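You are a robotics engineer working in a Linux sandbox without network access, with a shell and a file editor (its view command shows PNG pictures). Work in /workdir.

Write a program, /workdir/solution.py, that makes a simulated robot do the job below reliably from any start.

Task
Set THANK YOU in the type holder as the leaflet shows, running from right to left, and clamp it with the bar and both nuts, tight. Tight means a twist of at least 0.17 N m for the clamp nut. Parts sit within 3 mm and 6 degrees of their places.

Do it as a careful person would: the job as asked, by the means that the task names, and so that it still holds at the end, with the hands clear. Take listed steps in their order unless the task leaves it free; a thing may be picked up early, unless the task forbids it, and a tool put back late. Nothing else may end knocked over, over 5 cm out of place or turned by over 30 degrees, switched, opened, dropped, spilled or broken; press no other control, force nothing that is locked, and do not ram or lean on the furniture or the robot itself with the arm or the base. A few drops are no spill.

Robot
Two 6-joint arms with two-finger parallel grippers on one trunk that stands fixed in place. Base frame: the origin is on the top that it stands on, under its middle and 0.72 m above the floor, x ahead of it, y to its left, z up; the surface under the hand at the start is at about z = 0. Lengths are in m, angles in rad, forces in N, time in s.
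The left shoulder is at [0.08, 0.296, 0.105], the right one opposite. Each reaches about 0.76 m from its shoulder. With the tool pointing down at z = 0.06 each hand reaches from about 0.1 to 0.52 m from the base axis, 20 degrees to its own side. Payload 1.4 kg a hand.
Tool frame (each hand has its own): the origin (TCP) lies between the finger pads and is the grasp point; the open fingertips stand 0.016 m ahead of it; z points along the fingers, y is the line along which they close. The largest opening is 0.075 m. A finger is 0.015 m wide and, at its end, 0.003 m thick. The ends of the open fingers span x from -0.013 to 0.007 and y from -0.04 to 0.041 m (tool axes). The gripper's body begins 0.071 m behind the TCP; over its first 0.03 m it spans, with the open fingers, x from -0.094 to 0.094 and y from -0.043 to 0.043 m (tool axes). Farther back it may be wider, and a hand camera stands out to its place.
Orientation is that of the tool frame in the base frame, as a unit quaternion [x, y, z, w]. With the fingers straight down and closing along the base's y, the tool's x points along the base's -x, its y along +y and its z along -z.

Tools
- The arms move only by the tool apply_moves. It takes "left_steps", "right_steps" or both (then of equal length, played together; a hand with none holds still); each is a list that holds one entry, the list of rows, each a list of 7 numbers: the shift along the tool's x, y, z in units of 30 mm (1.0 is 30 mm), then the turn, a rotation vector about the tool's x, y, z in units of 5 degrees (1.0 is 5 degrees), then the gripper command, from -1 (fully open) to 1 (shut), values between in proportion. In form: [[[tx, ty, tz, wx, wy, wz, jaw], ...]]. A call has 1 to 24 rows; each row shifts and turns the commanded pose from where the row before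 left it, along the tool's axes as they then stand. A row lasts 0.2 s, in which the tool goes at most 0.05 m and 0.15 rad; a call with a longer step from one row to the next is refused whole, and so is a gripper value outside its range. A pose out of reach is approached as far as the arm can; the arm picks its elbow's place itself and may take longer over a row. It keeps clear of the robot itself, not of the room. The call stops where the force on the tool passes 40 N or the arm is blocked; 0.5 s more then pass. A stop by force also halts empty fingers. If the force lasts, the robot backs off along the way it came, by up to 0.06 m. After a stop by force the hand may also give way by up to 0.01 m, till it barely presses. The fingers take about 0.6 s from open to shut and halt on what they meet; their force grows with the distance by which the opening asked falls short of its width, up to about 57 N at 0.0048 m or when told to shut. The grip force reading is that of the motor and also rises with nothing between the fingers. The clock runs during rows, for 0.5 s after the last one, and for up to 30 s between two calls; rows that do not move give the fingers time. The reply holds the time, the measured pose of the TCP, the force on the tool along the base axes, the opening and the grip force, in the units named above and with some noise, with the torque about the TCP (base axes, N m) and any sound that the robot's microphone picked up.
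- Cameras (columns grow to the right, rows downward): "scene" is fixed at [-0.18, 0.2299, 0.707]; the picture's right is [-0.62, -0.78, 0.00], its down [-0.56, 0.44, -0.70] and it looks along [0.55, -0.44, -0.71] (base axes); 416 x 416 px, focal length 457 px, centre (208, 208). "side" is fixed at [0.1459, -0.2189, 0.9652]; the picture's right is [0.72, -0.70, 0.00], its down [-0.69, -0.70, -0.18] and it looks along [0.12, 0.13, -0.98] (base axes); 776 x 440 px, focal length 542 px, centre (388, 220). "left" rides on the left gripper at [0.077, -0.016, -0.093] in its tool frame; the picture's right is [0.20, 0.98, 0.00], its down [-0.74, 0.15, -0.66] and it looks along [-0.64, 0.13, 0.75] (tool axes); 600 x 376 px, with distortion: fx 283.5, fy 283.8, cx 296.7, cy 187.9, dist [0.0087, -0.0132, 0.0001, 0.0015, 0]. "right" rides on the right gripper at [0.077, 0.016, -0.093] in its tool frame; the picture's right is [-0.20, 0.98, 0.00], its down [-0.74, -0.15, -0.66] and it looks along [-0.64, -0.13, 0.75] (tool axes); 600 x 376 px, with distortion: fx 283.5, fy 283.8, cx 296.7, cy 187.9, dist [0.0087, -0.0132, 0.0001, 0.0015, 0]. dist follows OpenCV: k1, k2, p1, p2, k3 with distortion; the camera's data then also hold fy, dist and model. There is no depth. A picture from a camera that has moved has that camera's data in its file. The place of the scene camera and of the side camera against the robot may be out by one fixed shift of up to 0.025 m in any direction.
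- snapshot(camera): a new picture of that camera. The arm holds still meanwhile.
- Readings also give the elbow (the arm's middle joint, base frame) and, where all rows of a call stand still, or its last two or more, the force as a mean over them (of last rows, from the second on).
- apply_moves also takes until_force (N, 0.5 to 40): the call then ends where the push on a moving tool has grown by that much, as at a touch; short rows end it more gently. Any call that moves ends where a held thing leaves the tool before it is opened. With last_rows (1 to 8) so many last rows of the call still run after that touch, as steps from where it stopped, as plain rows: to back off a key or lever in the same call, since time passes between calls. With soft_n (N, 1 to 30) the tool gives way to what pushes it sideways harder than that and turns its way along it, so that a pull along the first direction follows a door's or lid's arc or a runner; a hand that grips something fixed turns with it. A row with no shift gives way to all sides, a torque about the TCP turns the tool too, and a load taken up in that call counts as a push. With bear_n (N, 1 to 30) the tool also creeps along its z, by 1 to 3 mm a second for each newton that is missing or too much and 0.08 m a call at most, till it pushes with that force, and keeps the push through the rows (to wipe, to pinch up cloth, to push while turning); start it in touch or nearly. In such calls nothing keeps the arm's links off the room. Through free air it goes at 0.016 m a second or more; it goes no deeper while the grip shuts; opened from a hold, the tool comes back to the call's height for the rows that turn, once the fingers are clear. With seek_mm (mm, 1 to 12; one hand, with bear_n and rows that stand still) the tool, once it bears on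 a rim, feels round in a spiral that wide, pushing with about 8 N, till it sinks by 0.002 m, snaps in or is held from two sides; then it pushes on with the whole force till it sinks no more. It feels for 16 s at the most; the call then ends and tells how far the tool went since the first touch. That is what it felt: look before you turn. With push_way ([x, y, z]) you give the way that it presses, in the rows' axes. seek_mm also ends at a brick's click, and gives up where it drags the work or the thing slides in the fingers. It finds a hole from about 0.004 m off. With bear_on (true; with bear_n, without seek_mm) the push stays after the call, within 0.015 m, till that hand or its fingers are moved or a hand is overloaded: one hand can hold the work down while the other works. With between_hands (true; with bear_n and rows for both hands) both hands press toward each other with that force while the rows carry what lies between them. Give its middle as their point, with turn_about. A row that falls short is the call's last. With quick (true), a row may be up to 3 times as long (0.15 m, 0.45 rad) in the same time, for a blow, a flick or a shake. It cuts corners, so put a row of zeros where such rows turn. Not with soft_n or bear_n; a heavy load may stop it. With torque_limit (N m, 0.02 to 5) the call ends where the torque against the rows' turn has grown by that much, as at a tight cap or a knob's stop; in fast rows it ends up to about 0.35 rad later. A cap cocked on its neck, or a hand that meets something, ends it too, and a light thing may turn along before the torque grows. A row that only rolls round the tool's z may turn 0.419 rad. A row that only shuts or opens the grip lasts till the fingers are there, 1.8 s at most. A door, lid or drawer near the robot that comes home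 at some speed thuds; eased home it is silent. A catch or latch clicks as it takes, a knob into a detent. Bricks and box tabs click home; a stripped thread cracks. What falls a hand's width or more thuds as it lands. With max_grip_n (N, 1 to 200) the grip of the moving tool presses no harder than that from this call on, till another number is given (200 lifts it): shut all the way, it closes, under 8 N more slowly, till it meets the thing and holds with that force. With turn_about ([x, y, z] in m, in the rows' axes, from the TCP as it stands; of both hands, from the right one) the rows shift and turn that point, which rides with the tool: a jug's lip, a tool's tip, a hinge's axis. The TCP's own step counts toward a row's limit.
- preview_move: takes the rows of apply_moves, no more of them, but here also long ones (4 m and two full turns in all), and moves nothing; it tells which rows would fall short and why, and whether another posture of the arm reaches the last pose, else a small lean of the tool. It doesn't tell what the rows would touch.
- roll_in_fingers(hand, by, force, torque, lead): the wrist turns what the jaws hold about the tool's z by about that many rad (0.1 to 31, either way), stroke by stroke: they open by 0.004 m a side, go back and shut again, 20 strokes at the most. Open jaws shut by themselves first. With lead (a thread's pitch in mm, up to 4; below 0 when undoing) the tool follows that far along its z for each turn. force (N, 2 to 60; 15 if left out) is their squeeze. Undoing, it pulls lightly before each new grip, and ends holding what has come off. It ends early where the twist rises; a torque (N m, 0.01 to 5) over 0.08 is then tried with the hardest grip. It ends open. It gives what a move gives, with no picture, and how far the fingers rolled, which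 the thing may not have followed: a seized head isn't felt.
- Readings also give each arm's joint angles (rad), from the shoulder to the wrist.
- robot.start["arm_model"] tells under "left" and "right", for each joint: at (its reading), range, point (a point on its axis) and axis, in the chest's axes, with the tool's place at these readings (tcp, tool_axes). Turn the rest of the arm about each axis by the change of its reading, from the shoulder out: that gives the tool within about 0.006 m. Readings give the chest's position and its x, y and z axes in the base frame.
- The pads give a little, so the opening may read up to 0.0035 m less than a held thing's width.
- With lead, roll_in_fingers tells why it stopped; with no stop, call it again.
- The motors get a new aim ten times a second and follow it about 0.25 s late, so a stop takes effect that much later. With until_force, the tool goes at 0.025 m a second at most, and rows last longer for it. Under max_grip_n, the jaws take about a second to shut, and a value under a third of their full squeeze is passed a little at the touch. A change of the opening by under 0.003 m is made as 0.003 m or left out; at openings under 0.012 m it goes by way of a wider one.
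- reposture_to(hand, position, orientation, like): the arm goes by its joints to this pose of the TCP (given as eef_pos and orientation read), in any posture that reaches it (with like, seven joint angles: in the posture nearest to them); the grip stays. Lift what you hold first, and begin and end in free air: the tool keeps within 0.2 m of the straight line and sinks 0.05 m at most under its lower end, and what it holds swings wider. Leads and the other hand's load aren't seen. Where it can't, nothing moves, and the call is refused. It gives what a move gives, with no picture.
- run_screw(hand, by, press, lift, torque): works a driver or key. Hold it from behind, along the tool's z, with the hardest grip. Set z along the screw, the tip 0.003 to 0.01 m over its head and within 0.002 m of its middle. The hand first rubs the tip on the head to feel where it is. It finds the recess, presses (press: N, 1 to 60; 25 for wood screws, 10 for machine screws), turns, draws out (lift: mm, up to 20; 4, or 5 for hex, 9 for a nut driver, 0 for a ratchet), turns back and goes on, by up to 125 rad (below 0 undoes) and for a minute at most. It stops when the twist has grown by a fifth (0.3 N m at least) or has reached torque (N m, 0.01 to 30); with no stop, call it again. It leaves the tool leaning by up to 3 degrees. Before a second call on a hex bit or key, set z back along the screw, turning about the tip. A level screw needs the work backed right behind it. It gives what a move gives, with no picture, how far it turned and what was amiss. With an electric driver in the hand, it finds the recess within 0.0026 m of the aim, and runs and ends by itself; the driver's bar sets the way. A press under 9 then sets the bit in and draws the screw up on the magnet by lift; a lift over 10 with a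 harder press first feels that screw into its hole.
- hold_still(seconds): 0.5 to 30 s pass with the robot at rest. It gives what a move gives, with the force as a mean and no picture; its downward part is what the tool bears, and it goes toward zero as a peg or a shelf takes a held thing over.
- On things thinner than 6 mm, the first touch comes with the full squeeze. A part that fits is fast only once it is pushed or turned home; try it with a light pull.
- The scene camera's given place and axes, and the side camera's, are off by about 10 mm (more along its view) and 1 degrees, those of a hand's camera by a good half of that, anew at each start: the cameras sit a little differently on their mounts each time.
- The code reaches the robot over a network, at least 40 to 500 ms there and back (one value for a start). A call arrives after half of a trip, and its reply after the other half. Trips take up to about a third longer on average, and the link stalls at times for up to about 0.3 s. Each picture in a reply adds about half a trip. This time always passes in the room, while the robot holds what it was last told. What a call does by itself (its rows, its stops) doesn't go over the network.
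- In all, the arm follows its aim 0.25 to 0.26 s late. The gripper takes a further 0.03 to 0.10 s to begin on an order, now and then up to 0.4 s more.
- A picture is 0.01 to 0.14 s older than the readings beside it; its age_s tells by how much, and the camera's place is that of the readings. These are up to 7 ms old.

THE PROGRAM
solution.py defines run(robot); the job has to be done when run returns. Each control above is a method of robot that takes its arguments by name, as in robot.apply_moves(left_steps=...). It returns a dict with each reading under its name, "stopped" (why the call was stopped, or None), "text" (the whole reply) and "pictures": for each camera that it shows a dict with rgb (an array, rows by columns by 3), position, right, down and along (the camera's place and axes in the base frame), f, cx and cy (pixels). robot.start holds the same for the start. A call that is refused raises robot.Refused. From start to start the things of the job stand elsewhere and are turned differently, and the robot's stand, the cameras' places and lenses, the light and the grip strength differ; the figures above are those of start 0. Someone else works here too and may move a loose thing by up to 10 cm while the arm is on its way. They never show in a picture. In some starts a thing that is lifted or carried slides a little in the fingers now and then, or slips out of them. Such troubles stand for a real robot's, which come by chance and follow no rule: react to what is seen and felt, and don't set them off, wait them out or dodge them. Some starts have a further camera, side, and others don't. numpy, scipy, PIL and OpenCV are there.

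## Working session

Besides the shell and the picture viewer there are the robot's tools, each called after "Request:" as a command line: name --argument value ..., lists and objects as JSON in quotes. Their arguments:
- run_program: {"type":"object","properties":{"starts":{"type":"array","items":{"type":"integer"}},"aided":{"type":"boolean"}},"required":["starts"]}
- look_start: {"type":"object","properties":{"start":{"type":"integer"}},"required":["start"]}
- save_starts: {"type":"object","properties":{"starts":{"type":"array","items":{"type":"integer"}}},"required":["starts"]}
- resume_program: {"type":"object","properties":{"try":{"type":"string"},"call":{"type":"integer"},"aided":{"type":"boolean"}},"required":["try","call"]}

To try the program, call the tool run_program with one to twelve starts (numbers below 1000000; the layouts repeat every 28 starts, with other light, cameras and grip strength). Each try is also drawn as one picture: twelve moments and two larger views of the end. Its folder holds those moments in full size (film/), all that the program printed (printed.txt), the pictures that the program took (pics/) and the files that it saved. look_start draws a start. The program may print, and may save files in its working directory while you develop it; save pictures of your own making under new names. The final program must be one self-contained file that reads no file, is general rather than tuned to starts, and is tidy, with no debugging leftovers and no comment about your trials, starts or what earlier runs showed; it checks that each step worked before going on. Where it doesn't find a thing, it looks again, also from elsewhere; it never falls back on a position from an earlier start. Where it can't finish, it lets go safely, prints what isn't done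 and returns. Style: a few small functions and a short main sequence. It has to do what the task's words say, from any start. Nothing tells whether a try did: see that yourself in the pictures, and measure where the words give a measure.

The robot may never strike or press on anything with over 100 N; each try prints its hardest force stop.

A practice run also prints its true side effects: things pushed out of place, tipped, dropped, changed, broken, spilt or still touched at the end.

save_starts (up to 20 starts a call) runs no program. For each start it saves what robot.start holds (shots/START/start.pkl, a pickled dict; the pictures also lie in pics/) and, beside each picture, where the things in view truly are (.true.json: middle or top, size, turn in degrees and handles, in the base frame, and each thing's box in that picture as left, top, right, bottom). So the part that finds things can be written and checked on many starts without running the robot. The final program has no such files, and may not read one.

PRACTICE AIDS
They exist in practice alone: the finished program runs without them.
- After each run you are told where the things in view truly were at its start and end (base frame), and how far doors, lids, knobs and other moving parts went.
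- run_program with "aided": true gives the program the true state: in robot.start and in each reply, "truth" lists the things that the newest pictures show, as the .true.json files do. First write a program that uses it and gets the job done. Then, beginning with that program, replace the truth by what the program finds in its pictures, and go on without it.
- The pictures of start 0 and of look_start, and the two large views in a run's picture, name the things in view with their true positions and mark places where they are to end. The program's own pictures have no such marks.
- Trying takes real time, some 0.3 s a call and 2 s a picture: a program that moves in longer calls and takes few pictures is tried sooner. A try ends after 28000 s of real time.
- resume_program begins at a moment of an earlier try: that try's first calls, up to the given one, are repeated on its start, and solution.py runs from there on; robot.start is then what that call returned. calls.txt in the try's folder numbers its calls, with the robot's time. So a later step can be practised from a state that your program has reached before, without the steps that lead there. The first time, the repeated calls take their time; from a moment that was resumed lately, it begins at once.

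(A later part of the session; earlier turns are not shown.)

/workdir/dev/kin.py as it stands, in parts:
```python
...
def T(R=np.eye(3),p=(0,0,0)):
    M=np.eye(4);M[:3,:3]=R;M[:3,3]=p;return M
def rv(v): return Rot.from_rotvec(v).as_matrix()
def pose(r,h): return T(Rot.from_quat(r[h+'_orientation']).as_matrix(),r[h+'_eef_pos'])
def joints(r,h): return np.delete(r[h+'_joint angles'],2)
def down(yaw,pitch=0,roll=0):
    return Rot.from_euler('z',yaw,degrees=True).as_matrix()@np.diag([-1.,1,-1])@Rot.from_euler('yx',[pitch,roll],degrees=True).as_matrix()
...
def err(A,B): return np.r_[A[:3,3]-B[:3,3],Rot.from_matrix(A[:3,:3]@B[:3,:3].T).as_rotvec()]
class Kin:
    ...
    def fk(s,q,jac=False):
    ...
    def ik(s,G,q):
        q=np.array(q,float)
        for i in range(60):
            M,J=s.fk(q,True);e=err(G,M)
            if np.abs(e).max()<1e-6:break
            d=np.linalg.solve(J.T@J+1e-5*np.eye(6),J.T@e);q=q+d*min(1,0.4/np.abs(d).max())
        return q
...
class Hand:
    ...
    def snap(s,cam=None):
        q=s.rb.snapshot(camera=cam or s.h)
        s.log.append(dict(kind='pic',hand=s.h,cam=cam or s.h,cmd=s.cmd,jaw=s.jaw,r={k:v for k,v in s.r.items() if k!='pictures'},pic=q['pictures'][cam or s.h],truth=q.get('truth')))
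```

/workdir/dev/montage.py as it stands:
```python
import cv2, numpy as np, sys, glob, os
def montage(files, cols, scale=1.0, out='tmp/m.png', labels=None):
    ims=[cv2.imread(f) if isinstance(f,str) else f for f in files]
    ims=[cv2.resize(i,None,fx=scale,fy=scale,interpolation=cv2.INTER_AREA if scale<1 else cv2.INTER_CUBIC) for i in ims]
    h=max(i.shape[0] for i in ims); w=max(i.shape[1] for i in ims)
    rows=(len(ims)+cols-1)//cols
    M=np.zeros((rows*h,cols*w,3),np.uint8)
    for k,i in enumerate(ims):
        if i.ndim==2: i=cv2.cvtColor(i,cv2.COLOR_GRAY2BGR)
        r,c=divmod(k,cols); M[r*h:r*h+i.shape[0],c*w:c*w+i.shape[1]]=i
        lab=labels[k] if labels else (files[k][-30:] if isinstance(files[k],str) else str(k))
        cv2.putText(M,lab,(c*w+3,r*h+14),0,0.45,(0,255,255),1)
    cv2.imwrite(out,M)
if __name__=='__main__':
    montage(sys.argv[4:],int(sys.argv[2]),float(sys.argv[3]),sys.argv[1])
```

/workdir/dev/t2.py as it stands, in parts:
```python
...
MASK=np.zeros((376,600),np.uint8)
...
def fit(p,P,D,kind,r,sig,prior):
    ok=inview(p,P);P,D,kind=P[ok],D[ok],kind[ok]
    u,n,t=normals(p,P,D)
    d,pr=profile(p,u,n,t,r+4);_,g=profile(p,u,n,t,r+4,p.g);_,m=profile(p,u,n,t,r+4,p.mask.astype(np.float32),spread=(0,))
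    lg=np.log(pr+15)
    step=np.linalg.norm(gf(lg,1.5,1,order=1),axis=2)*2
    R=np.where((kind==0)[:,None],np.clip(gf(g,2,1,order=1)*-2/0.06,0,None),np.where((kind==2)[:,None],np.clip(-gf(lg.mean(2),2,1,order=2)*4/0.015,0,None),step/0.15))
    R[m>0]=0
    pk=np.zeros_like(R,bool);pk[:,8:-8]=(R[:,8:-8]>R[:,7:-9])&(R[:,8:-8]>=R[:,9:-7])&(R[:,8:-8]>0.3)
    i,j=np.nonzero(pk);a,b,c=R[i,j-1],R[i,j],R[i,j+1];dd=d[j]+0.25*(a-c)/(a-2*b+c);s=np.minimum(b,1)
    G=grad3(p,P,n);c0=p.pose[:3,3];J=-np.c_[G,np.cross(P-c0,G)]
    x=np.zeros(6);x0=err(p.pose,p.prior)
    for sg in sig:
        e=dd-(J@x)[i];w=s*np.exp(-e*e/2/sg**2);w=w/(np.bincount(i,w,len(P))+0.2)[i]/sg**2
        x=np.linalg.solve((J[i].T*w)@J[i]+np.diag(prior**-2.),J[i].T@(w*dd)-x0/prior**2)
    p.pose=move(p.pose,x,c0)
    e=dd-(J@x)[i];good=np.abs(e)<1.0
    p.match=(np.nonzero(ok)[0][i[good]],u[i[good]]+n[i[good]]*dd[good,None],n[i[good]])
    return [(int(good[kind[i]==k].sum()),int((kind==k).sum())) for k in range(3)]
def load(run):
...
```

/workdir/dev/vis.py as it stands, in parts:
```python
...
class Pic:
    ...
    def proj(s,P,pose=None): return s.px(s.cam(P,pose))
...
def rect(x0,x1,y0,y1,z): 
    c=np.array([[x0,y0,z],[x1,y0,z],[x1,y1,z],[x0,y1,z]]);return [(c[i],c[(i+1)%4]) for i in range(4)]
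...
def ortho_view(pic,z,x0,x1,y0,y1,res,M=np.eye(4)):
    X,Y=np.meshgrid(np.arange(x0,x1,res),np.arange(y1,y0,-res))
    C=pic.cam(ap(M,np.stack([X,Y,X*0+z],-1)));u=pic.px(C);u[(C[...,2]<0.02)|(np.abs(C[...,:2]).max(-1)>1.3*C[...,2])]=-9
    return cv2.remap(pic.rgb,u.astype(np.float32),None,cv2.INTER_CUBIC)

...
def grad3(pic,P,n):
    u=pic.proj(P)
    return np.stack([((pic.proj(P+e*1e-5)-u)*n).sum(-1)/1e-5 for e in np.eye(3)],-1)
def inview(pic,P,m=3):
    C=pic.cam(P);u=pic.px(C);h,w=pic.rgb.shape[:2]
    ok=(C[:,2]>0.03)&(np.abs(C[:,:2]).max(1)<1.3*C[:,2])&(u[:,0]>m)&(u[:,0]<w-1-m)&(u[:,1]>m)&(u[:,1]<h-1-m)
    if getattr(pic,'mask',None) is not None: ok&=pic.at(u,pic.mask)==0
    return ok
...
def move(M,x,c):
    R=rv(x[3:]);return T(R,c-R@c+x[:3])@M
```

View /workdir/tmp/a.png

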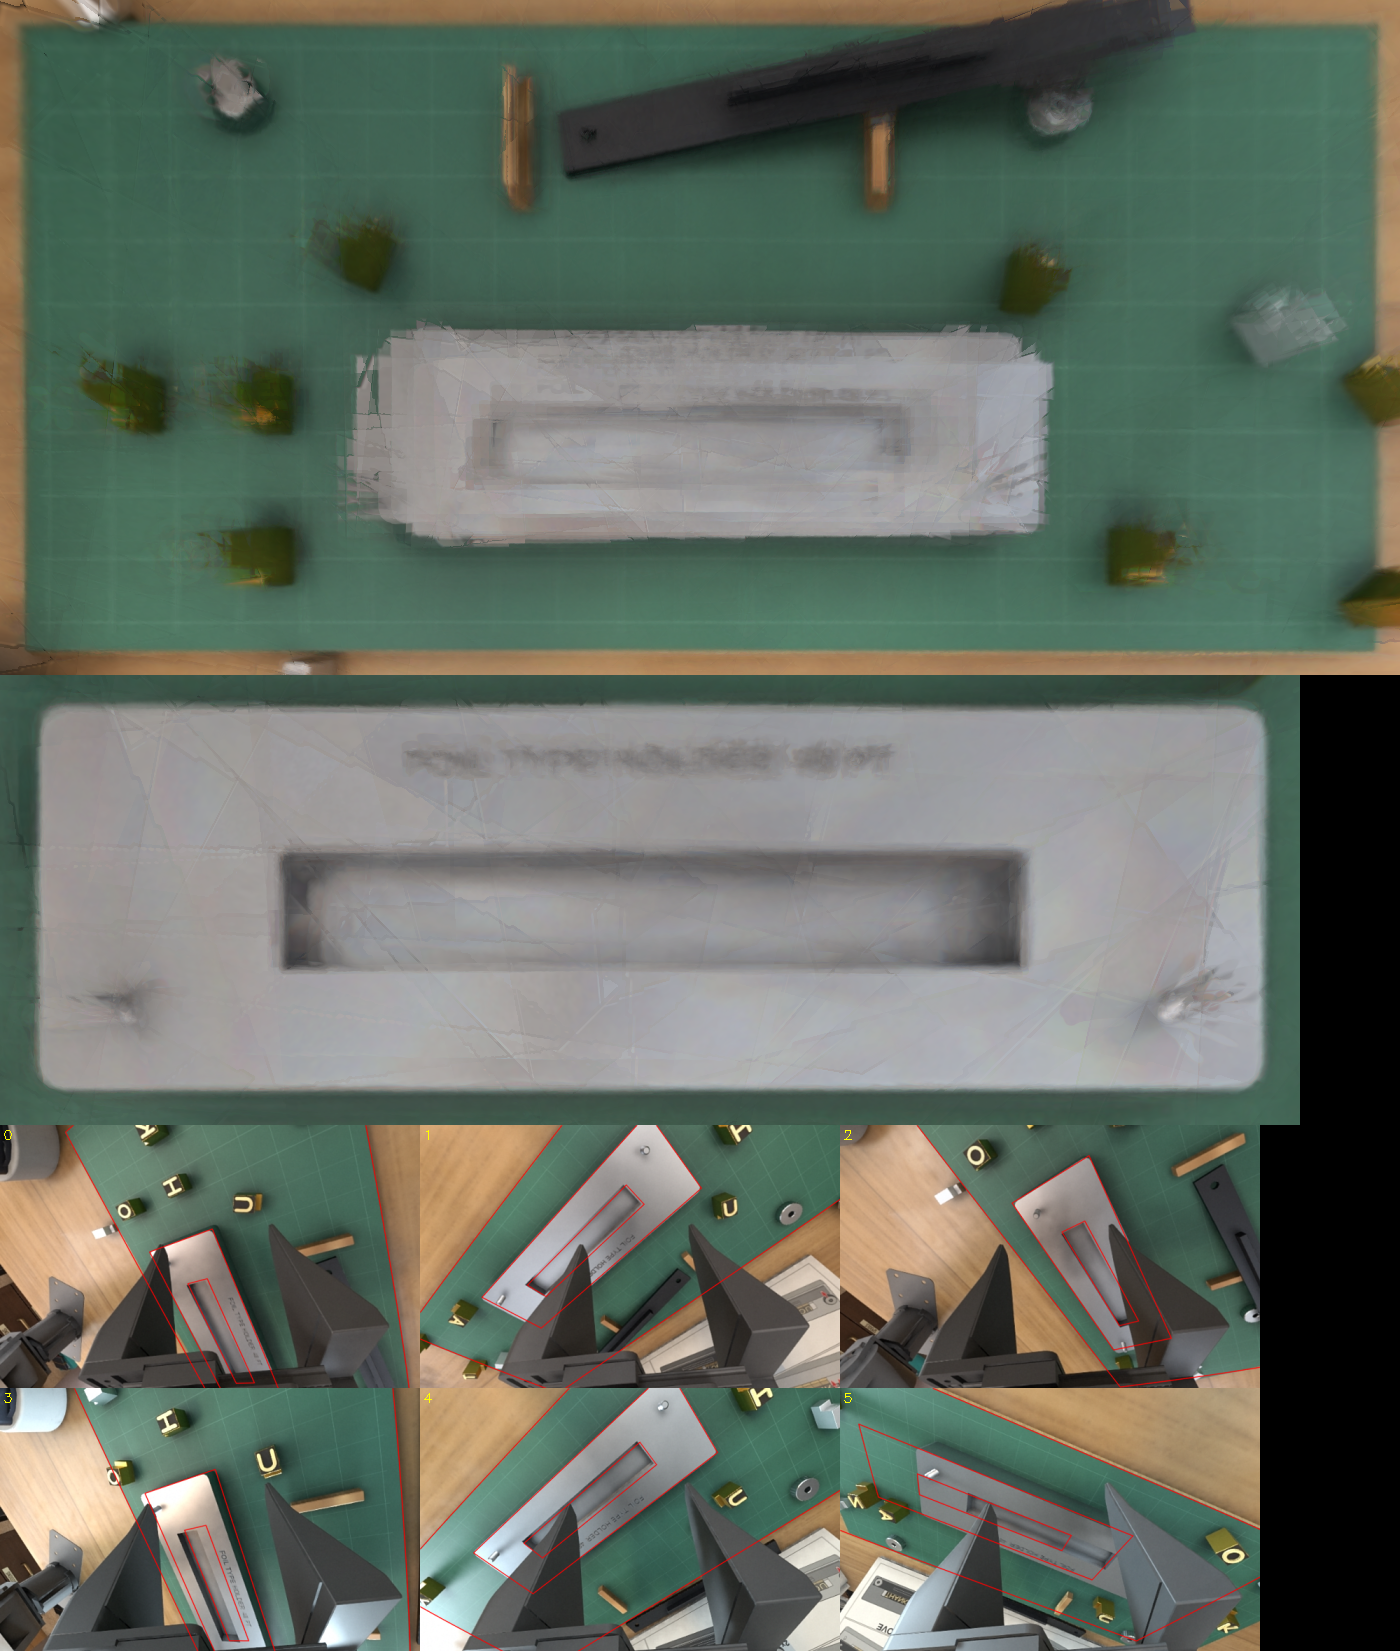

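```bash
cd /workdir; cat > dev/t3.py <<'E'
import sys;sys.path.insert(0,'/workdir/dev')
from t2 import *
from scipy.optimize import least_squares
names='hx hy hz sx0 sx1 sy0 sy1 bx0 bx1 by0 by1 gp gx gy'.split()
g=np.array([.122,.038,.028,-.0745,.0745,-.0135,.010,-.27,.27,-.08,.17,.0254,0,0])
def model(g,grid=False):
    hx,hy,hz,sx0,sx1,sy0,sy1,bx0,bx1,by0,by1,gp,gx,gy=g
    def S(segs,ns):
        P=[];D=[]
        for (a,b),n in zip(segs,ns):
            a,b=np.array(a,float),np.array(b,float);P.append(a+(b-a)*((np.arange(n)+.5)/n)[:,None]);D.append(np.tile((b-a)/np.linalg.norm(b-a),(n,1)))
        return np.vstack(P),np.vstack(D)
    parts=[(S(rect(bx0,bx1,by0,by1,.008),[100,50]*2),0),(S(rect(-hx,hx,-hy,hy,hz),[80,25]*2),1),(S(rect(sx0,sx1,sy0,sy1,hz),[50,10]*2),1)]
    if grid:
        segs=[((gx+i*gp,-.075,.008),(gx+i*gp,.165,.008)) for i in range(-10,11)]+[((-.265,gy+i*gp,.008),(.265,gy+i*gp,.008)) for i in range(-2,7)]
        parts.append((S(segs,[30]*21+[60]*9),2))
    return np.vstack([p[0][0] for p in parts]),np.vstack([p[0][1] for p in parts]),np.concatenate([np.full(len(p[0][0]),p[1]) for p in parts])
def kinfit(L,W,P,feat=None,verbose=True):
    K=Kin(L[0]['r'],'right')
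    Q=[K.ik(pose(p.e['r'],'right'),joints(p.e['r'],'right')) for p in P]
    X0=np.linalg.inv(pose(P[0].e['r'],'right'))@P[0].read;Wi=np.linalg.inv(W)
    def pred(x,q):
        return move(np.eye(4),x[12:18],np.zeros(3))@Wi@K.fk(q+x[:6])@X0@T(rv(x[9:12]),x[6:9])
    def res(x):
        e=np.array([err(p.pose,pred(x,q)) for p,q in zip(P,Q)])
        return np.r_[(e/np.r_[[.002]*3,[.01]*3]).ravel(),x[:6]/.05,x[6:9]/.005,x[9:12]/.01,x[12:]/np.r_[.001,.001,.0003,.002,.002,.01]]
    x=least_squares(res,np.zeros(18),loss='cauchy').x
    e=np.array([err(p.pose,pred(x,q)) for p,q in zip(P,Q)])
    for p,q in zip(P,Q): p.prior=pred(x,q);p.q=q
    if verbose: print('off',np.degrees(x[:6]).round(2),'X',(x[6:9]*1000).round(1),np.degrees(x[9:12]).round(2),'W',(x[12:]*1000).round(1),'mad',(np.median(np.abs(e),0)*np.r_[[1000]*3,[57.3]*3]).round(2))
    return K
def bundle(P,g,grid,fixed):
    M=model(g,grid)[0];dM=np.stack([(model(g+e*1e-5,grid)[0]-M)/1e-5 for e in np.eye(len(g))],-1)
    A=np.diag([1e14 if n in fixed else 1e4 for n in names]);b=np.zeros(len(g))
    for p in P:
        i,u,n=p.match;X=M[i];G=grad3(p,X,n);r=((u-p.proj(X))*n).sum(1)
        J=-np.c_[G,np.cross(X-p.pose[:3,3],G)];Jg=np.einsum('ni,nig->ng',G,dM[i])
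        Hh=np.linalg.inv(J.T@J+np.eye(6)*1e2);Jg=Jg-J@Hh@(J.T@Jg)
        A+=Jg.T@Jg;b+=Jg.T@r
    return g+np.linalg.solve(A,b)
if __name__=='__main__':
    old=pickle.load(open('/workdir/tmp/poses0.pkl','rb'));R=[]
    for run in old:
        L,W,P=load(run)
        for p,m in zip(P,old[run]):p.pose=m
        kinfit(L,W,P);R.append((L,W,P))
    PR2=np.r_[[.003]*3,[.015]*3]
    for it in range(5):
        M=model(g)
        for L,W,P in R:
            for p in P:
                if it in(0,2): p.pose=p.prior.copy();fit(p,*M,14,np.geomspace(7,1.5,10),PR2)
                fit(p,*M,4,np.geomspace(2,.8,5),PR2)
            kinfit(L,W,P,verbose=it==4)
        g=bundle(R[0][2]+R[1][2],g,False,['hx','hy','bx0','bx1'][:0]+['bx0','bx1','by0'])
        print(dict(zip(names,(g*1000).round(2).tolist())))
    pickle.dump(({run:[p.pose for p in r[2]] for run,r in zip(old,R)},g),open('/workdir/tmp/poses1.pkl','wb'))
    for L,W,P in R:
        S=[]
        for p in P:
            p2=Pic(p.e['pic']);p2.pose=p.pose;l=np.log(p.img.mean(2)+15);hp=cv2.GaussianBlur(l,(0,0),.7)-cv2.GaussianBlur(l,(0,0),2)
            p2.rgb=np.where((MASK>0)|(p.g<.1),0,np.clip(hp,-.04,.04)).astype(np.float32);S.append(ortho_view(p2,.008,-.28,.28,-.09,.18,.0005))
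        S=np.mean(S,0)
        from scipy.signal import find_peaks
        a=S.mean(0);print('x',(-280+find_peaks(a,distance=30,height=a.max()*.2)[0]*.5))
        a=S.mean(1);print('y',(180-find_peaks(a,distance=30,height=a.max()*.2)[0]*.5))
    cv2.imwrite('/workdir/tmp/a.png',np.clip(128+S*20000,0,255).astype(np.uint8))
E
time python3 dev/t3.py
```

```text
off [ 0.14 -0.31  1.33 -0.55  1.9   2.93] X [ -5.5  -2.  -11.8] [-0.51  0.15  0.52] W [ 0.2  3.  -0.   0.3 -1.6  4.1] mad [1.72 1.33 1.12 0.31 0.22 0.19]
off [-0.47 -0.27  1.8   4.31  1.7  -1.93] X [-0.1 -1.6  1.3] [-0.07  0.43  0.19] W [ 9.1 22.3 -0.  -0.8 -0.9  3.3] mad [1.95 1.36 0.87 0.27 0.24 0.17]
{'hx': 122.5, 'hy': 38.36, 'hz': 29.57, 'sx0': -74.06, 'sx1': 74.12, 'sy0': -14.21, 'sy1': 9.29, 'bx0': -270.0, 'bx1': 270.0, 'by0': -80.0, 'by1': 169.63, 'gp': 25.4, 'gx': 0.0, 'gy': 0.0}
{'hx': 122.65, 'hy': 38.4, 'hz': 30.11, 'sx0': -73.94, 'sx1': 74.08, 'sy0': -14.29, 'sy1': 9.19, 'bx0': -270.0, 'bx1': 270.0, 'by0': -80.0, 'by1': 169.56, 'gp': 25.4, 'gx': 0.0, 'gy': 0.0}
{'hx': 122.69, 'hy': 38.4, 'hz': 30.17, 'sx0': -73.96, 'sx1': 74.08, 'sy0': -14.29, 'sy1': 9.18, 'bx0': -270.0, 'bx1': 270.0, 'by0': -80.0, 'by1': 169.54, 'gp': 25.4, 'gx': 0.0, 'gy': 0.0}
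{'hx': 122.69, 'hy': 38.4, 'hz': 30.18, 'sx0': -73.94, 'sx1': 74.08, 'sy0': -14.29, 'sy1': 9.18, 'bx0': -270.0, 'bx1': 270.0, 'by0': -80.0, 'by1': 169.55, 'gp': 25.4, 'gx': 0.0, 'gy': 0.0}
off [0.19 0.16 0.08 0.57 2.01 2.97] X [-5.  -1.6 -9.4] [-0.36  0.13  0.82] W [ 0.2  1.5 -0.   1.7 -3.5  7.9] mad [0.64 0.32 0.47 0.13 0.14 0.16]
off [-0.12  0.23  0.79  5.22  1.5  -1.62] X [-0.1 -0.   2.7] [0.15 0.48 0.21] W [12.8 20.7 -0.  -0.6 -5.   2.3] mad [0.76 0.44 0.49 0.14 0.15 0.14]
{'hx': 122.69, 'hy': 38.4, 'hz': 30.18, 'sx0': -73.95, 'sx1': 74.09, 'sy0': -14.29, 'sy1': 9.18, 'bx0': -270.0, 'bx1': 270.0, 'by0': -80.0, 'by1': 169.56, 'gp': 25.4, 'gx': 0.0, 'gy': 0.0}
x [-235.5 -210.  -184.5 -159.  -133.  -107.5  -82.5  -57.   -31.5   -6.
   19.5   45.    70.5   96.   121.5  147.   172.5  197.5  223.   249. ]
y [160.5 135.  109.5  84.   58.5   7.5 -18.  -43.5 -69. ]
x [-260.5 -210.  -184.5 -159.  -133.  -107.5  -82.5  -57.   -31.5   -6.
   19.5   45.    70.5   96.   121.5  147.   172.5  198.   223.   249. ]
y [160.  135.  109.5  84.   58.5  33.    7.5 -18.  -43.5 -69. ]
real	1m0.027s
user	0m57.751s
sys	0m1.844s
```

```bash
cd /workdir; sed -i 's/    lg=np.log(pr+15)/    lg=pr\/(pr.mean((1,2),keepdims=True)+15)/' dev/t2.py; cat > dev/t4.py <<'E'
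import sys;sys.path.insert(0,'/workdir/dev')
from t3 import *
old,g=pickle.load(open('/workdir/tmp/poses1.pkl','rb'));R=[]
g[-3:]=[.0254,.0195,.0075]
for run in old:
    L,W,P=load(run)
    for p,m in zip(P,old[run]):p.pose=m
    kinfit(L,W,P,verbose=False);R.append((L,W,P))
PR2=np.r_[[.003]*3,[.015]*3]
for it in range(4):
    M=model(g,True)
    for L,W,P in R:
        for p in P: s=fit(p,*M,4,np.geomspace(1.5,.6,5),PR2)
        kinfit(L,W,P,verbose=it==3)
    if it==3:
        for r in R: print(dict(zip(names,(bundle(r[2],g,True,['gp','gx','gy'])*1000).round(2).tolist())))
    g=bundle(R[0][2]+R[1][2],g,True,['gp','gx','gy'])
pickle.dump(({run:[p.pose for p in r[2]] for run,r in zip(old,R)},g),open('/workdir/tmp/poses2.pkl','wb'))
for L,W,P in R:
    K=Kin(L[0]['r'],'right');X0=np.linalg.inv(pose(P[0].e['r'],'right'))@P[0].read
    e=np.array([err(K.fk(joints(p.e['r'],'right')),pose(p.e['r'],'right')) for p in P]);print('fk vs read',(e.mean(0)*1000).round(2),(e.std(0)*1000).round(2))
    e=np.array([err(np.linalg.inv(K.fk(joints(p.e['r'],'right')))@p.read,X0) for p in P]);print('cam vs fk',(e.mean(0)*1000).round(2),(e.std(0)*1000).round(2))
    e=np.array([err(p.pose,p.prior) for p in P]);print('model resid',(e.std(0)*1000).round(2), np.abs(e*1000).max(0).round(1))
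    Qc=np.array([K.ik(p.e['cmd'],p.q) for p in P]);Q=np.array([joints(p.e['r'],'right') for p in P]);dq=np.diff(Qc,axis=0);E=np.degrees(Q-Qc)[1:]
    for j in range(6):
        a=E[dq[:,j]>.08,j];b=E[dq[:,j]<-.08,j];print(j,'up %.2f+-%.2f  down %.2f+-%.2f'%(a.mean(),a.std(),b.mean(),b.std()))
E
time python3 dev/t4.py
```

```text
off [0.14 0.07 0.3  0.58 2.02 2.96] X [-4.9 -1.5 -8.8] [-0.33  0.12  0.85] W [ 0.2  2.8 -0.   5.2 -4.2  9.1] mad [0.62 0.31 0.4  0.12 0.13 0.16]
off [-0.13 -0.04  1.28  4.92  1.56 -1.63] X [-0.2  0.2  3. ] [0.14 0.5  0.22] W [12.4 21.5 -0.  -0.4 -4.9  2.3] mad [0.63 0.52 0.48 0.1  0.13 0.15]
{'hx': 122.22, 'hy': 38.17, 'hz': 29.9, 'sx0': -73.88, 'sx1': 73.89, 'sy0': -14.35, 'sy1': 9.17, 'bx0': -268.82, 'bx1': 269.31, 'by0': -79.61, 'by1': 168.85, 'gp': 25.4, 'gx': 19.5, 'gy': 7.5}
{'hx': 122.16, 'hy': 38.14, 'hz': 29.9, 'sx0': -73.85, 'sx1': 73.91, 'sy0': -14.32, 'sy1': 9.19, 'bx0': -269.01, 'bx1': 269.5, 'by0': -79.65, 'by1': 169.11, 'gp': 25.4, 'gx': 19.5, 'gy': 7.5}
fk vs read [ 0.09 -0.16 -0.03 -0.11  0.06  0.09] [0.21 0.23 0.19 1.05 1.14 1.02]
cam vs fk [-0.22  0.49  0.11 -0.67  0.81  1.97] [0.24 0.23 0.23 0.98 0.81 0.84]
model resid [0.77 0.54 0.6  3.05 3.01 3.02] [1.6 1.4 2.2 8.8 9.1 5.8]
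0 up -0.36+-0.14  down 0.24+-0.13
1 up -1.06+-0.26  down 1.27+-0.46
2 up -1.05+-0.38  down 1.15+-0.24
3 up -0.34+-0.30  down 0.82+-0.37
4 up -0.77+-0.18  down 0.87+-0.19
5 up -0.98+-0.16  down 0.66+-0.15
fk vs read [ 0.07 -0.12  0.    0.07 -0.24  0.2 ] [0.24 0.24 0.26 1.2  1.05 1.08]
cam vs fk [-0.15  0.07  0.14 -0.68 -0.57  0.34] [0.22 0.2  0.2  0.88 0.88 0.79]
model resid [1.   1.22 0.67 3.12 3.19 2.96] [4.  7.2 1.6 8.5 7.5 5.6]
0 up -0.14+-0.16  down 0.16+-0.16
1 up -1.18+-0.28  down 0.92+-0.30
2 up -0.66+-0.25  down 1.38+-0.20
3 up -0.55+-0.34  down 0.75+-0.29
4 up -0.91+-0.17  down 0.98+-0.21
5 up -0.89+-0.16  down 0.54+-0.19
real	0m49.658s
user	0m47.988s
sys	0m0.815s
```

```bash
cd /workdir; cat > dev/t5.py <<'E'
import sys;sys.path.insert(0,'/workdir/dev')
from t3 import *
old,g=pickle.load(open('/workdir/tmp/poses2.pkl','rb'));R={}
for run in old:
    L,W,P=load(run)
    for p,m in zip(P,old[run]):p.pose=m
    R[run]=(L,W,P)
def tpose(t,W,z=None):
    return np.linalg.inv(W)@T(rz(np.radians(t['yaw'])),[*t['centre'][:2],t['foot_top_z'][0] if z is None else z])
def things(run,s):
    import truth
    return truth.things(s)
def stack(P,M,z,box,res,n=10):
    c=M[:3,3]+[0,0,z];V=[p for p in P if inview(p,ap(M,[[box[0]*.7,box[2]*.7,z],[box[1]*.7,box[3]*.7,z],[box[1]*.7,box[2]*.7,z],[box[0]*.7,box[3]*.7,z]])).all()]
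    V.sort(key=lambda p:np.linalg.norm(p.pose[:3,3]-c)**2/(p.pose[2,3]-c[2]))
    if not V: return None
    return np.median([ortho_view(p,z,*box,res,M) for p in V[:n]],0).astype(np.uint8)[...,::-1].copy()
if __name__=='__main__':
    ims=[];lab=[]
    for ch,run,s in [(c,'007_start0',0) for c in 'thankyou']:
        L,W,P=R[run];t=[t for t in things(run,s) if t['name']==f'letter {ch} type'][0]
        im=stack(P,tpose(t,W,.008),.023,(-.0125,.0125,-.015,.015),.0001,8)
        for x in range(25,250,50):im[::6,x]=(255,0,0)
        for y in range(0,300,50):im[y,::6]=(255,0,0)
        ims.append(im);lab.append(ch)
    L,W,P=R['007_start0']
    for t in things(run,0):
        if 'nut' in t['name']: ims.append(stack(P,tpose(t,W,.008),.0085,(-.015,.015,-.015,.015),.0001,4));lab.append('nut')
    montage(ims,5,1,'/workdir/tmp/a.png',lab)
    L,W,P=R['007_start17'];t=[t for t in things(run,17) if 'bar' in t['name']][0]
    a=[stack(P,tpose(t,W,0),z,(-.125,.125,-.02,.02),.0002,12) for z in(.004,.012)]
    a.append(stack(P,np.eye(4),.042,(-.125,.125,-.04,.0),.0002,20))
    a=np.vstack(a);a=(255*(a/255.)**.6).astype(np.uint8);m=cv2.imread('/workdir/tmp/a.png')
    cv2.imwrite('/workdir/tmp/a.png',np.vstack([m,cv2.copyMakeBorder(a,0,0,0,m.shape[1]-a.shape[1],0)]))
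E
time python3 dev/t5.py
```

```text
real	0m3.051s
user	0m2.320s
sys	0m0.792s
```

View /workdir/tmp/a.png

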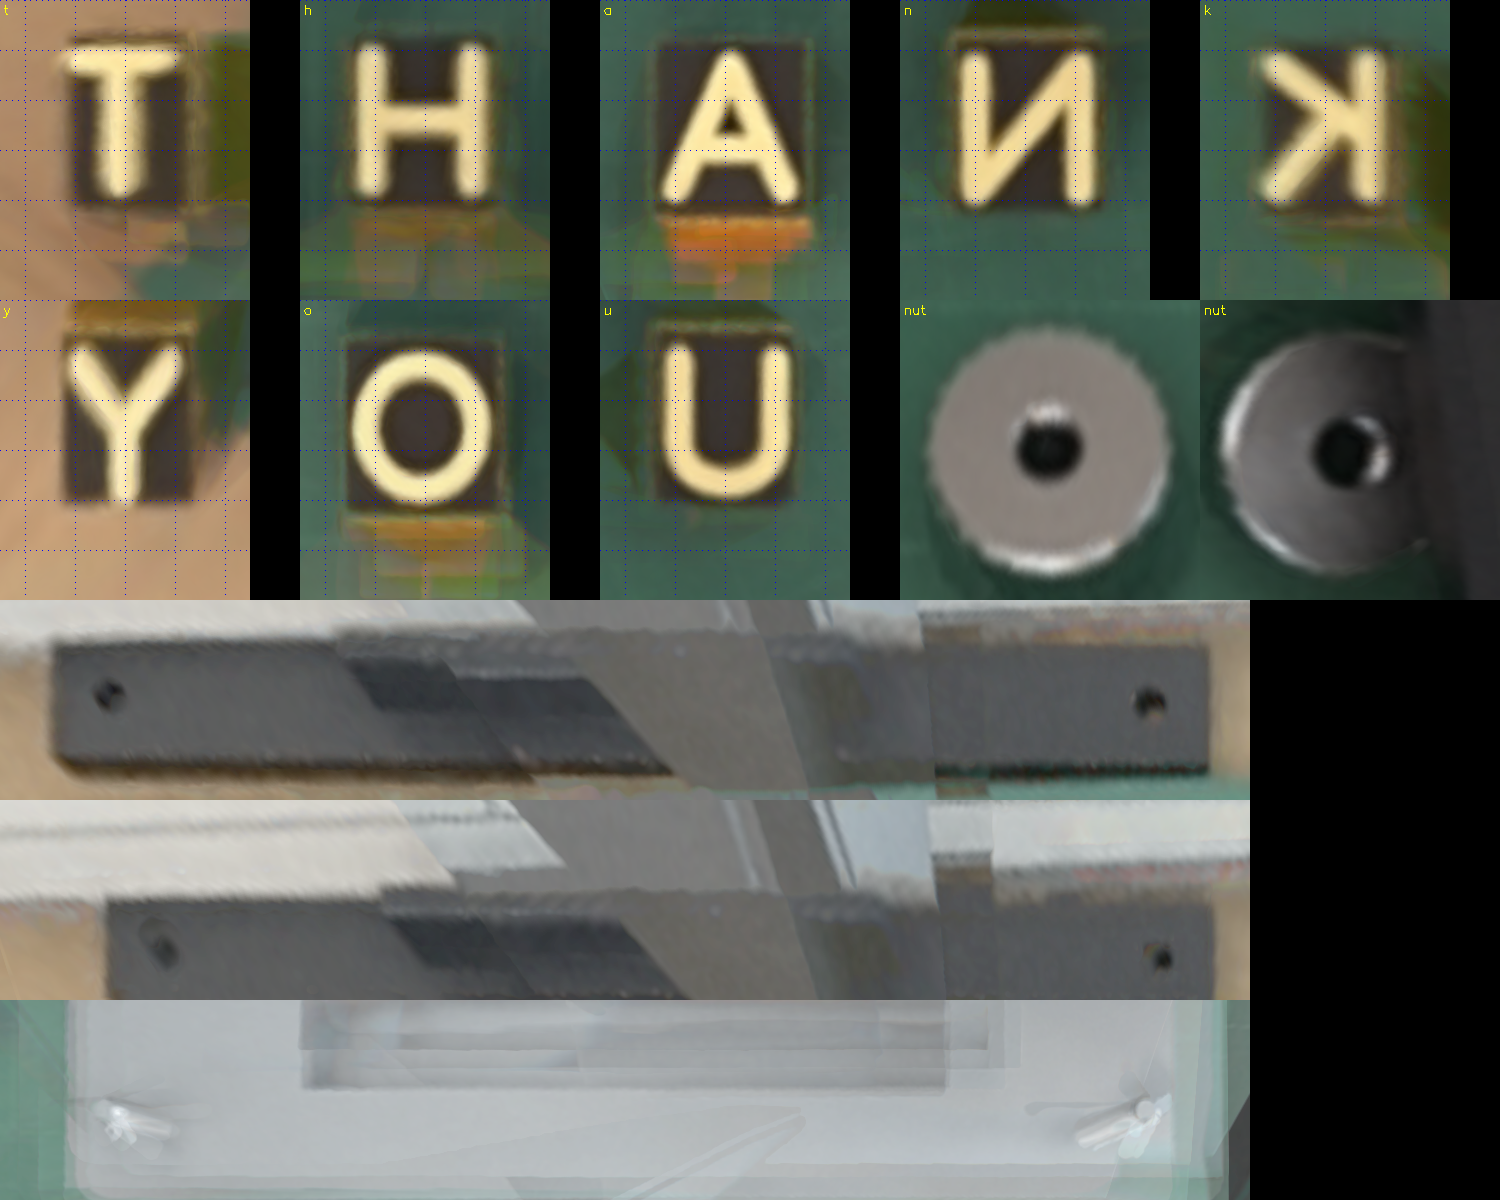

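```bash
cd /workdir
cat > solution.py <<'E'
import sys,pickle
sys.path.insert(0,'/workdir/dev')
from kin import *
def run(robot):
    log=[dict(kind='start',r=robot.start)]
    R=Hand(robot,'right',log);L=Hand(robot,'left',log)
    TR=robot.start['truth']
    H=[t for t in TR if t['name']=='type holder'][0]
    W=T(rv([0,0,np.radians(H['yaw'])]),[*H['centre'][:2],0])
    L.go(T(down(0),[0.2,0.36,0.13]))
    q=joints(R.r,'right')
    def go(G,jaw=None):
        nonlocal q
        q1=R.k.ik(G,q)
        if np.abs(err(G,R.k.fk(q1))).max()>1e-4 or (q1<R.k.range[:,0]+0.1).any() or (q1>R.k.range[:,1]-0.06).any() or q1[2]<0.4: return False
        R.go(R.k.fk((q+q1)/2)) if abs(q1[5]-q[5])>2 else None
        q=q1;R.go(G,jaw,still=3)
        assert 'reach' not in R.r['text'],R.r['text']
        return True
    for jaw in (-1,-.75,-.5,-.25,0,.25,.5,.75,1,-1):
        go(T(down(0,10),[0.30,-0.42,0.10]),jaw);R.snap()
    for t in TR:
        if 'board' in t['name']: continue
        c=np.array(t['centre'])
        spots=[c]
        if 'bar' in t['name'] or 'holder' in t['name']:
            d=rv([0,0,np.radians(t['yaw'])])[:,0];spots=[c+d*k for k in(-.104,-.05,.05,.104)]
        for c in spots:
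            for yaw in (-50,10,70,130):
                Rm=down(yaw);p=np.r_[c[:2],0.07]-Rm[:,0]*.03
                if (np.linalg.inv(W)@np.r_[p-Rm[:,0]*.09,1])[1]>.2: continue
                if go(T(Rm,p)):R.snap()
    pickle.dump(log,open('log.pkl','wb'))
E
```

```text
(no output)
```

Request:
run_program --starts '[7,2,24]' --aided true

```text
start 7: the program ran to its end; ended at 233 s after 136 calls; force stops 0; side effects: none; picture: runs/008_start7/film.png
truly, at the start (base frame, m): type holder middle [0.311, -0.113, 0.025], turned -45.0 degrees; blank spacer middle [0.101, -0.121, 0.01], turned -80.0 degrees; letter t type middle [0.512, -0.29, 0.02], turned 174.0 degrees; letter h type middle [0.203, 0.019, 0.02], turned -45.0 degrees; letter a type middle [0.401, -0.263, 0.02], turned -45.0 degrees; letter n type middle [0.451, -0.151, 0.02], turned -25.0 degrees; letter k type middle [0.168, 0.055, 0.02], turned -45.0 degrees; blank spacer middle [0.21, 0.097, 0.018], turned -45.0 degrees; letter y type middle [0.461, -0.322, 0.02], turned 92.0 degrees; letter o type middle [0.161, -0.023, 0.02], turned -45.0 degrees; letter u type middle [0.265, 0.048, 0.02], turned 44.0 degrees; blank spacer middle [0.433, -0.214, 0.018], turned 15.0 degrees; clamp bar middle [0.396, -0.028, 0.024], turned -45.0 degrees; clamp nut middle [0.312, 0.148, 0.004], turned -36.0 degrees; clamp nut middle [0.503, -0.087, 0.012], turned -99.0 degrees; foil type project board middle [0.343, -0.081, 0.009], turned -45.0 degrees
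truly, at the end (base frame, m): type holder middle [0.311, -0.113, 0.025], turned -45.0 degrees; blank spacer middle [0.101, -0.121, 0.01], turned -80.0 degrees; letter t type middle [0.512, -0.29, 0.02], turned 174.0 degrees; letter h type middle [0.203, 0.019, 0.02], turned -45.0 degrees; letter a type middle [0.401, -0.263, 0.02], turned -45.0 degrees; letter n type middle [0.451, -0.151, 0.02], turned -25.0 degrees; letter k type middle [0.168, 0.055, 0.02], turned -45.0 degrees; blank spacer middle [0.21, 0.097, 0.018], turned -45.0 degrees; letter y type middle [0.461, -0.322, 0.02], turned 92.0 degrees; letter o type middle [0.161, -0.023, 0.02], turned -45.0 degrees; letter u type middle [0.265, 0.048, 0.02], turned 44.0 degrees; blank spacer middle [0.433, -0.214, 0.018], turned 15.0 degrees; clamp bar middle [0.396, -0.028, 0.024], turned -45.0 degrees; clamp nut middle [0.312, 0.148, 0.004], turned -36.0 degrees; clamp nut middle [0.503, -0.087, 0.012], turned -99.0 degrees; foil type project board middle [0.343, -0.081, 0.009], turned -45.0 degrees

start 2: the program ran to its end; ended at 245 s after 149 calls; force stops 0; side effects: none; picture: runs/008_start2/film.png
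truly, at the start (base frame, m): type holder middle [0.29, -0.25, 0.025], turned -90.0 degrees; blank spacer middle [0.115, -0.095, 0.01], turned 32.0 degrees; letter t type middle [0.352, -0.529, 0.012], turned -93.0 degrees; letter h type middle [0.304, -0.09, 0.02], turned -4.0 degrees; letter a type middle [0.229, -0.405, 0.02], turned -81.0 degrees; letter n type middle [0.368, -0.42, 0.02], turned -90.0 degrees; letter k type middle [0.308, -0.03, 0.02], turned -90.0 degrees; blank spacer middle [0.368, -0.03, 0.018], turned -90.0 degrees; letter y type middle [0.254, -0.545, 0.007], turned -8.0 degrees; letter o type middle [0.251, -0.095, 0.02], turned 3.0 degrees; letter u type middle [0.372, -0.141, 0.02], turned -36.0 degrees; blank spacer middle [0.389, -0.532, 0.005], turned -102.0 degrees; clamp bar middle [0.41, -0.25, 0.024], turned -90.0 degrees; clamp nut middle [0.427, -0.1, 0.012], turned 117.0 degrees; clamp nut middle [0.434, -0.454, 0.012], turned -2.0 degrees; foil type project board middle [0.335, -0.25, 0.009], turned -90.0 degrees
truly, at the end (base frame, m): type holder middle [0.29, -0.25, 0.025], turned -90.0 degrees; blank spacer middle [0.115, -0.095, 0.01], turned 32.0 degrees; letter t type middle [0.352, -0.529, 0.012], turned -93.0 degrees; letter h type middle [0.304, -0.09, 0.02], turned -4.0 degrees; letter a type middle [0.229, -0.405, 0.02], turned -81.0 degrees; letter n type middle [0.368, -0.42, 0.02], turned -90.0 degrees; letter k type middle [0.308, -0.03, 0.02], turned -90.0 degrees; blank spacer middle [0.368, -0.03, 0.018], turned -90.0 degrees; letter y type middle [0.254, -0.545, 0.007], turned -8.0 degrees; letter o type middle [0.251, -0.095, 0.02], turned 3.0 degrees; letter u type middle [0.372, -0.141, 0.02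], turned -36.0 degrees; blank spacer middle [0.389, -0.532, 0.005], turned -102.0 degrees; clamp bar middle [0.41, -0.25, 0.024], turned -90.0 degrees; clamp nut middle [0.427, -0.1, 0.012], turned 117.0 degrees; clamp nut middle [0.434, -0.454, 0.012], turned -2.0 degrees; foil type project board middle [0.335, -0.25, 0.009], turned -90.0 degrees

start 24: the program ran to its end; ended at 216 s after 131 calls; force stops 0; side effects: none; picture: runs/008_start24/film.png
truly, at the start (base frame, m): type holder middle [0.311, -0.113, 0.025], turned -45.0 degrees; blank spacer middle [0.139, -0.11, 0.01], turned 143.0 degrees; letter t type middle [0.479, -0.256, 0.02], turned -45.0 degrees; letter h type middle [0.203, 0.019, 0.02], turned -45.0 degrees; letter a type middle [0.392, -0.248, 0.02], turned -20.0 degrees; letter n type middle [0.494, -0.213, 0.02], turned 6.0 degrees; letter k type middle [0.168, 0.055, 0.02], turned -45.0 degrees; blank spacer middle [0.21, 0.097, 0.018], turned -45.0 degrees; letter y type middle [0.474, -0.328, 0.02], turned 124.0 degrees; letter o type middle [0.161, -0.023, 0.02], turned -45.0 degrees; letter u type middle [0.263, 0.028, 0.02], turned -150.0 degrees; blank spacer middle [0.592, -0.204, 0.018], turned 149.0 degrees; clamp bar middle [0.396, -0.028, 0.024], turned -45.0 degrees; clamp nut middle [0.315, 0.149, 0.004], turned -122.0 degrees; clamp nut middle [0.488, -0.088, 0.012], turned 53.0 degrees; foil type project board middle [0.343, -0.081, 0.009], turned -45.0 degrees
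truly, at the end (base frame, m): type holder middle [0.311, -0.113, 0.025], turned -45.0 degrees; blank spacer middle [0.139, -0.11, 0.01], turned 143.0 degrees; letter t type middle [0.479, -0.256, 0.02], turned -45.0 degrees; letter h type middle [0.203, 0.019, 0.02], turned -45.0 degrees; letter a type middle [0.392, -0.248, 0.02], turned -20.0 degrees; letter n type middle [0.494, -0.213, 0.02], turned 6.0 degrees; letter k type middle [0.168, 0.055, 0.02], turned -45.0 degrees; blank spacer middle [0.21, 0.097, 0.018], turned -45.0 degrees; letter y type middle [0.474, -0.328, 0.02], turned 124.0 degrees; letter o type middle [0.161, -0.023, 0.02], turned -45.0 degrees; letter u type middle [0.318, -0.034, 0.02], turned -154.0 degrees; blank spacer middle [0.592, -0.204, 0.018], turned 149.0 degrees; clamp bar middle [0.396, -0.028, 0.024], turned -45.0 degrees; clamp nut middle [0.315, 0.149, 0.004], turned -122.0 degrees; clamp nut middle [0.488, -0.088, 0.012], turned 53.0 degrees; foil type project board middle [0.343, -0.081, 0.009], turned -45.0 degrees
```

```bash
cd /workdir; python3 - <<'E'
import sys;sys.path.insert(0,'/workdir/dev')
from vis import *
L=pickle.load(open('runs/008_start7/log.pkl','rb'))
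P=[e for e in L if e['kind']=='pic']
print([e['r']['right_gripper_width'] for e in P[:10]])
ims=[]
for k in (0,6,8):
    i=P[k]['pic']['rgb'][...,::-1];i=(255*(i/255.)**.6).astype(np.uint8)
    ims.append(i)
a=cv2.resize(ims[0][110:376,100:580],None,fx=3,fy=3,interpolation=cv2.INTER_CUBIC)
b=np.hstack([cv2.resize(i[130:376,190:430],None,fx=3,fy=3,interpolation=cv2.INTER_CUBIC) for i in ims[1:]])
cv2.imwrite('tmp/a.png',np.vstack([a,b]))
L=pickle.load(open('runs/006_start17/log.pkl','rb'))
P=[e for e in L if e['kind']=='pic' and e['cam']=='left']
ims=[cv2.resize((255*(P[k]['pic']['rgb'][::-1,::-1,::-1][50:170,240:390]/255.)**.5).astype(np.uint8),None,fx=3,fy=3,interpolation=cv2.INTER_CUBIC) for k in (0,1,4,6)]
cv2.imwrite('tmp/b.png',np.hstack(ims))
E
```

```text
[0.0751, 0.0659, 0.0559, 0.047, 0.0381, 0.0281, 0.0189, 0.01, 0.0, 0.0751]
```

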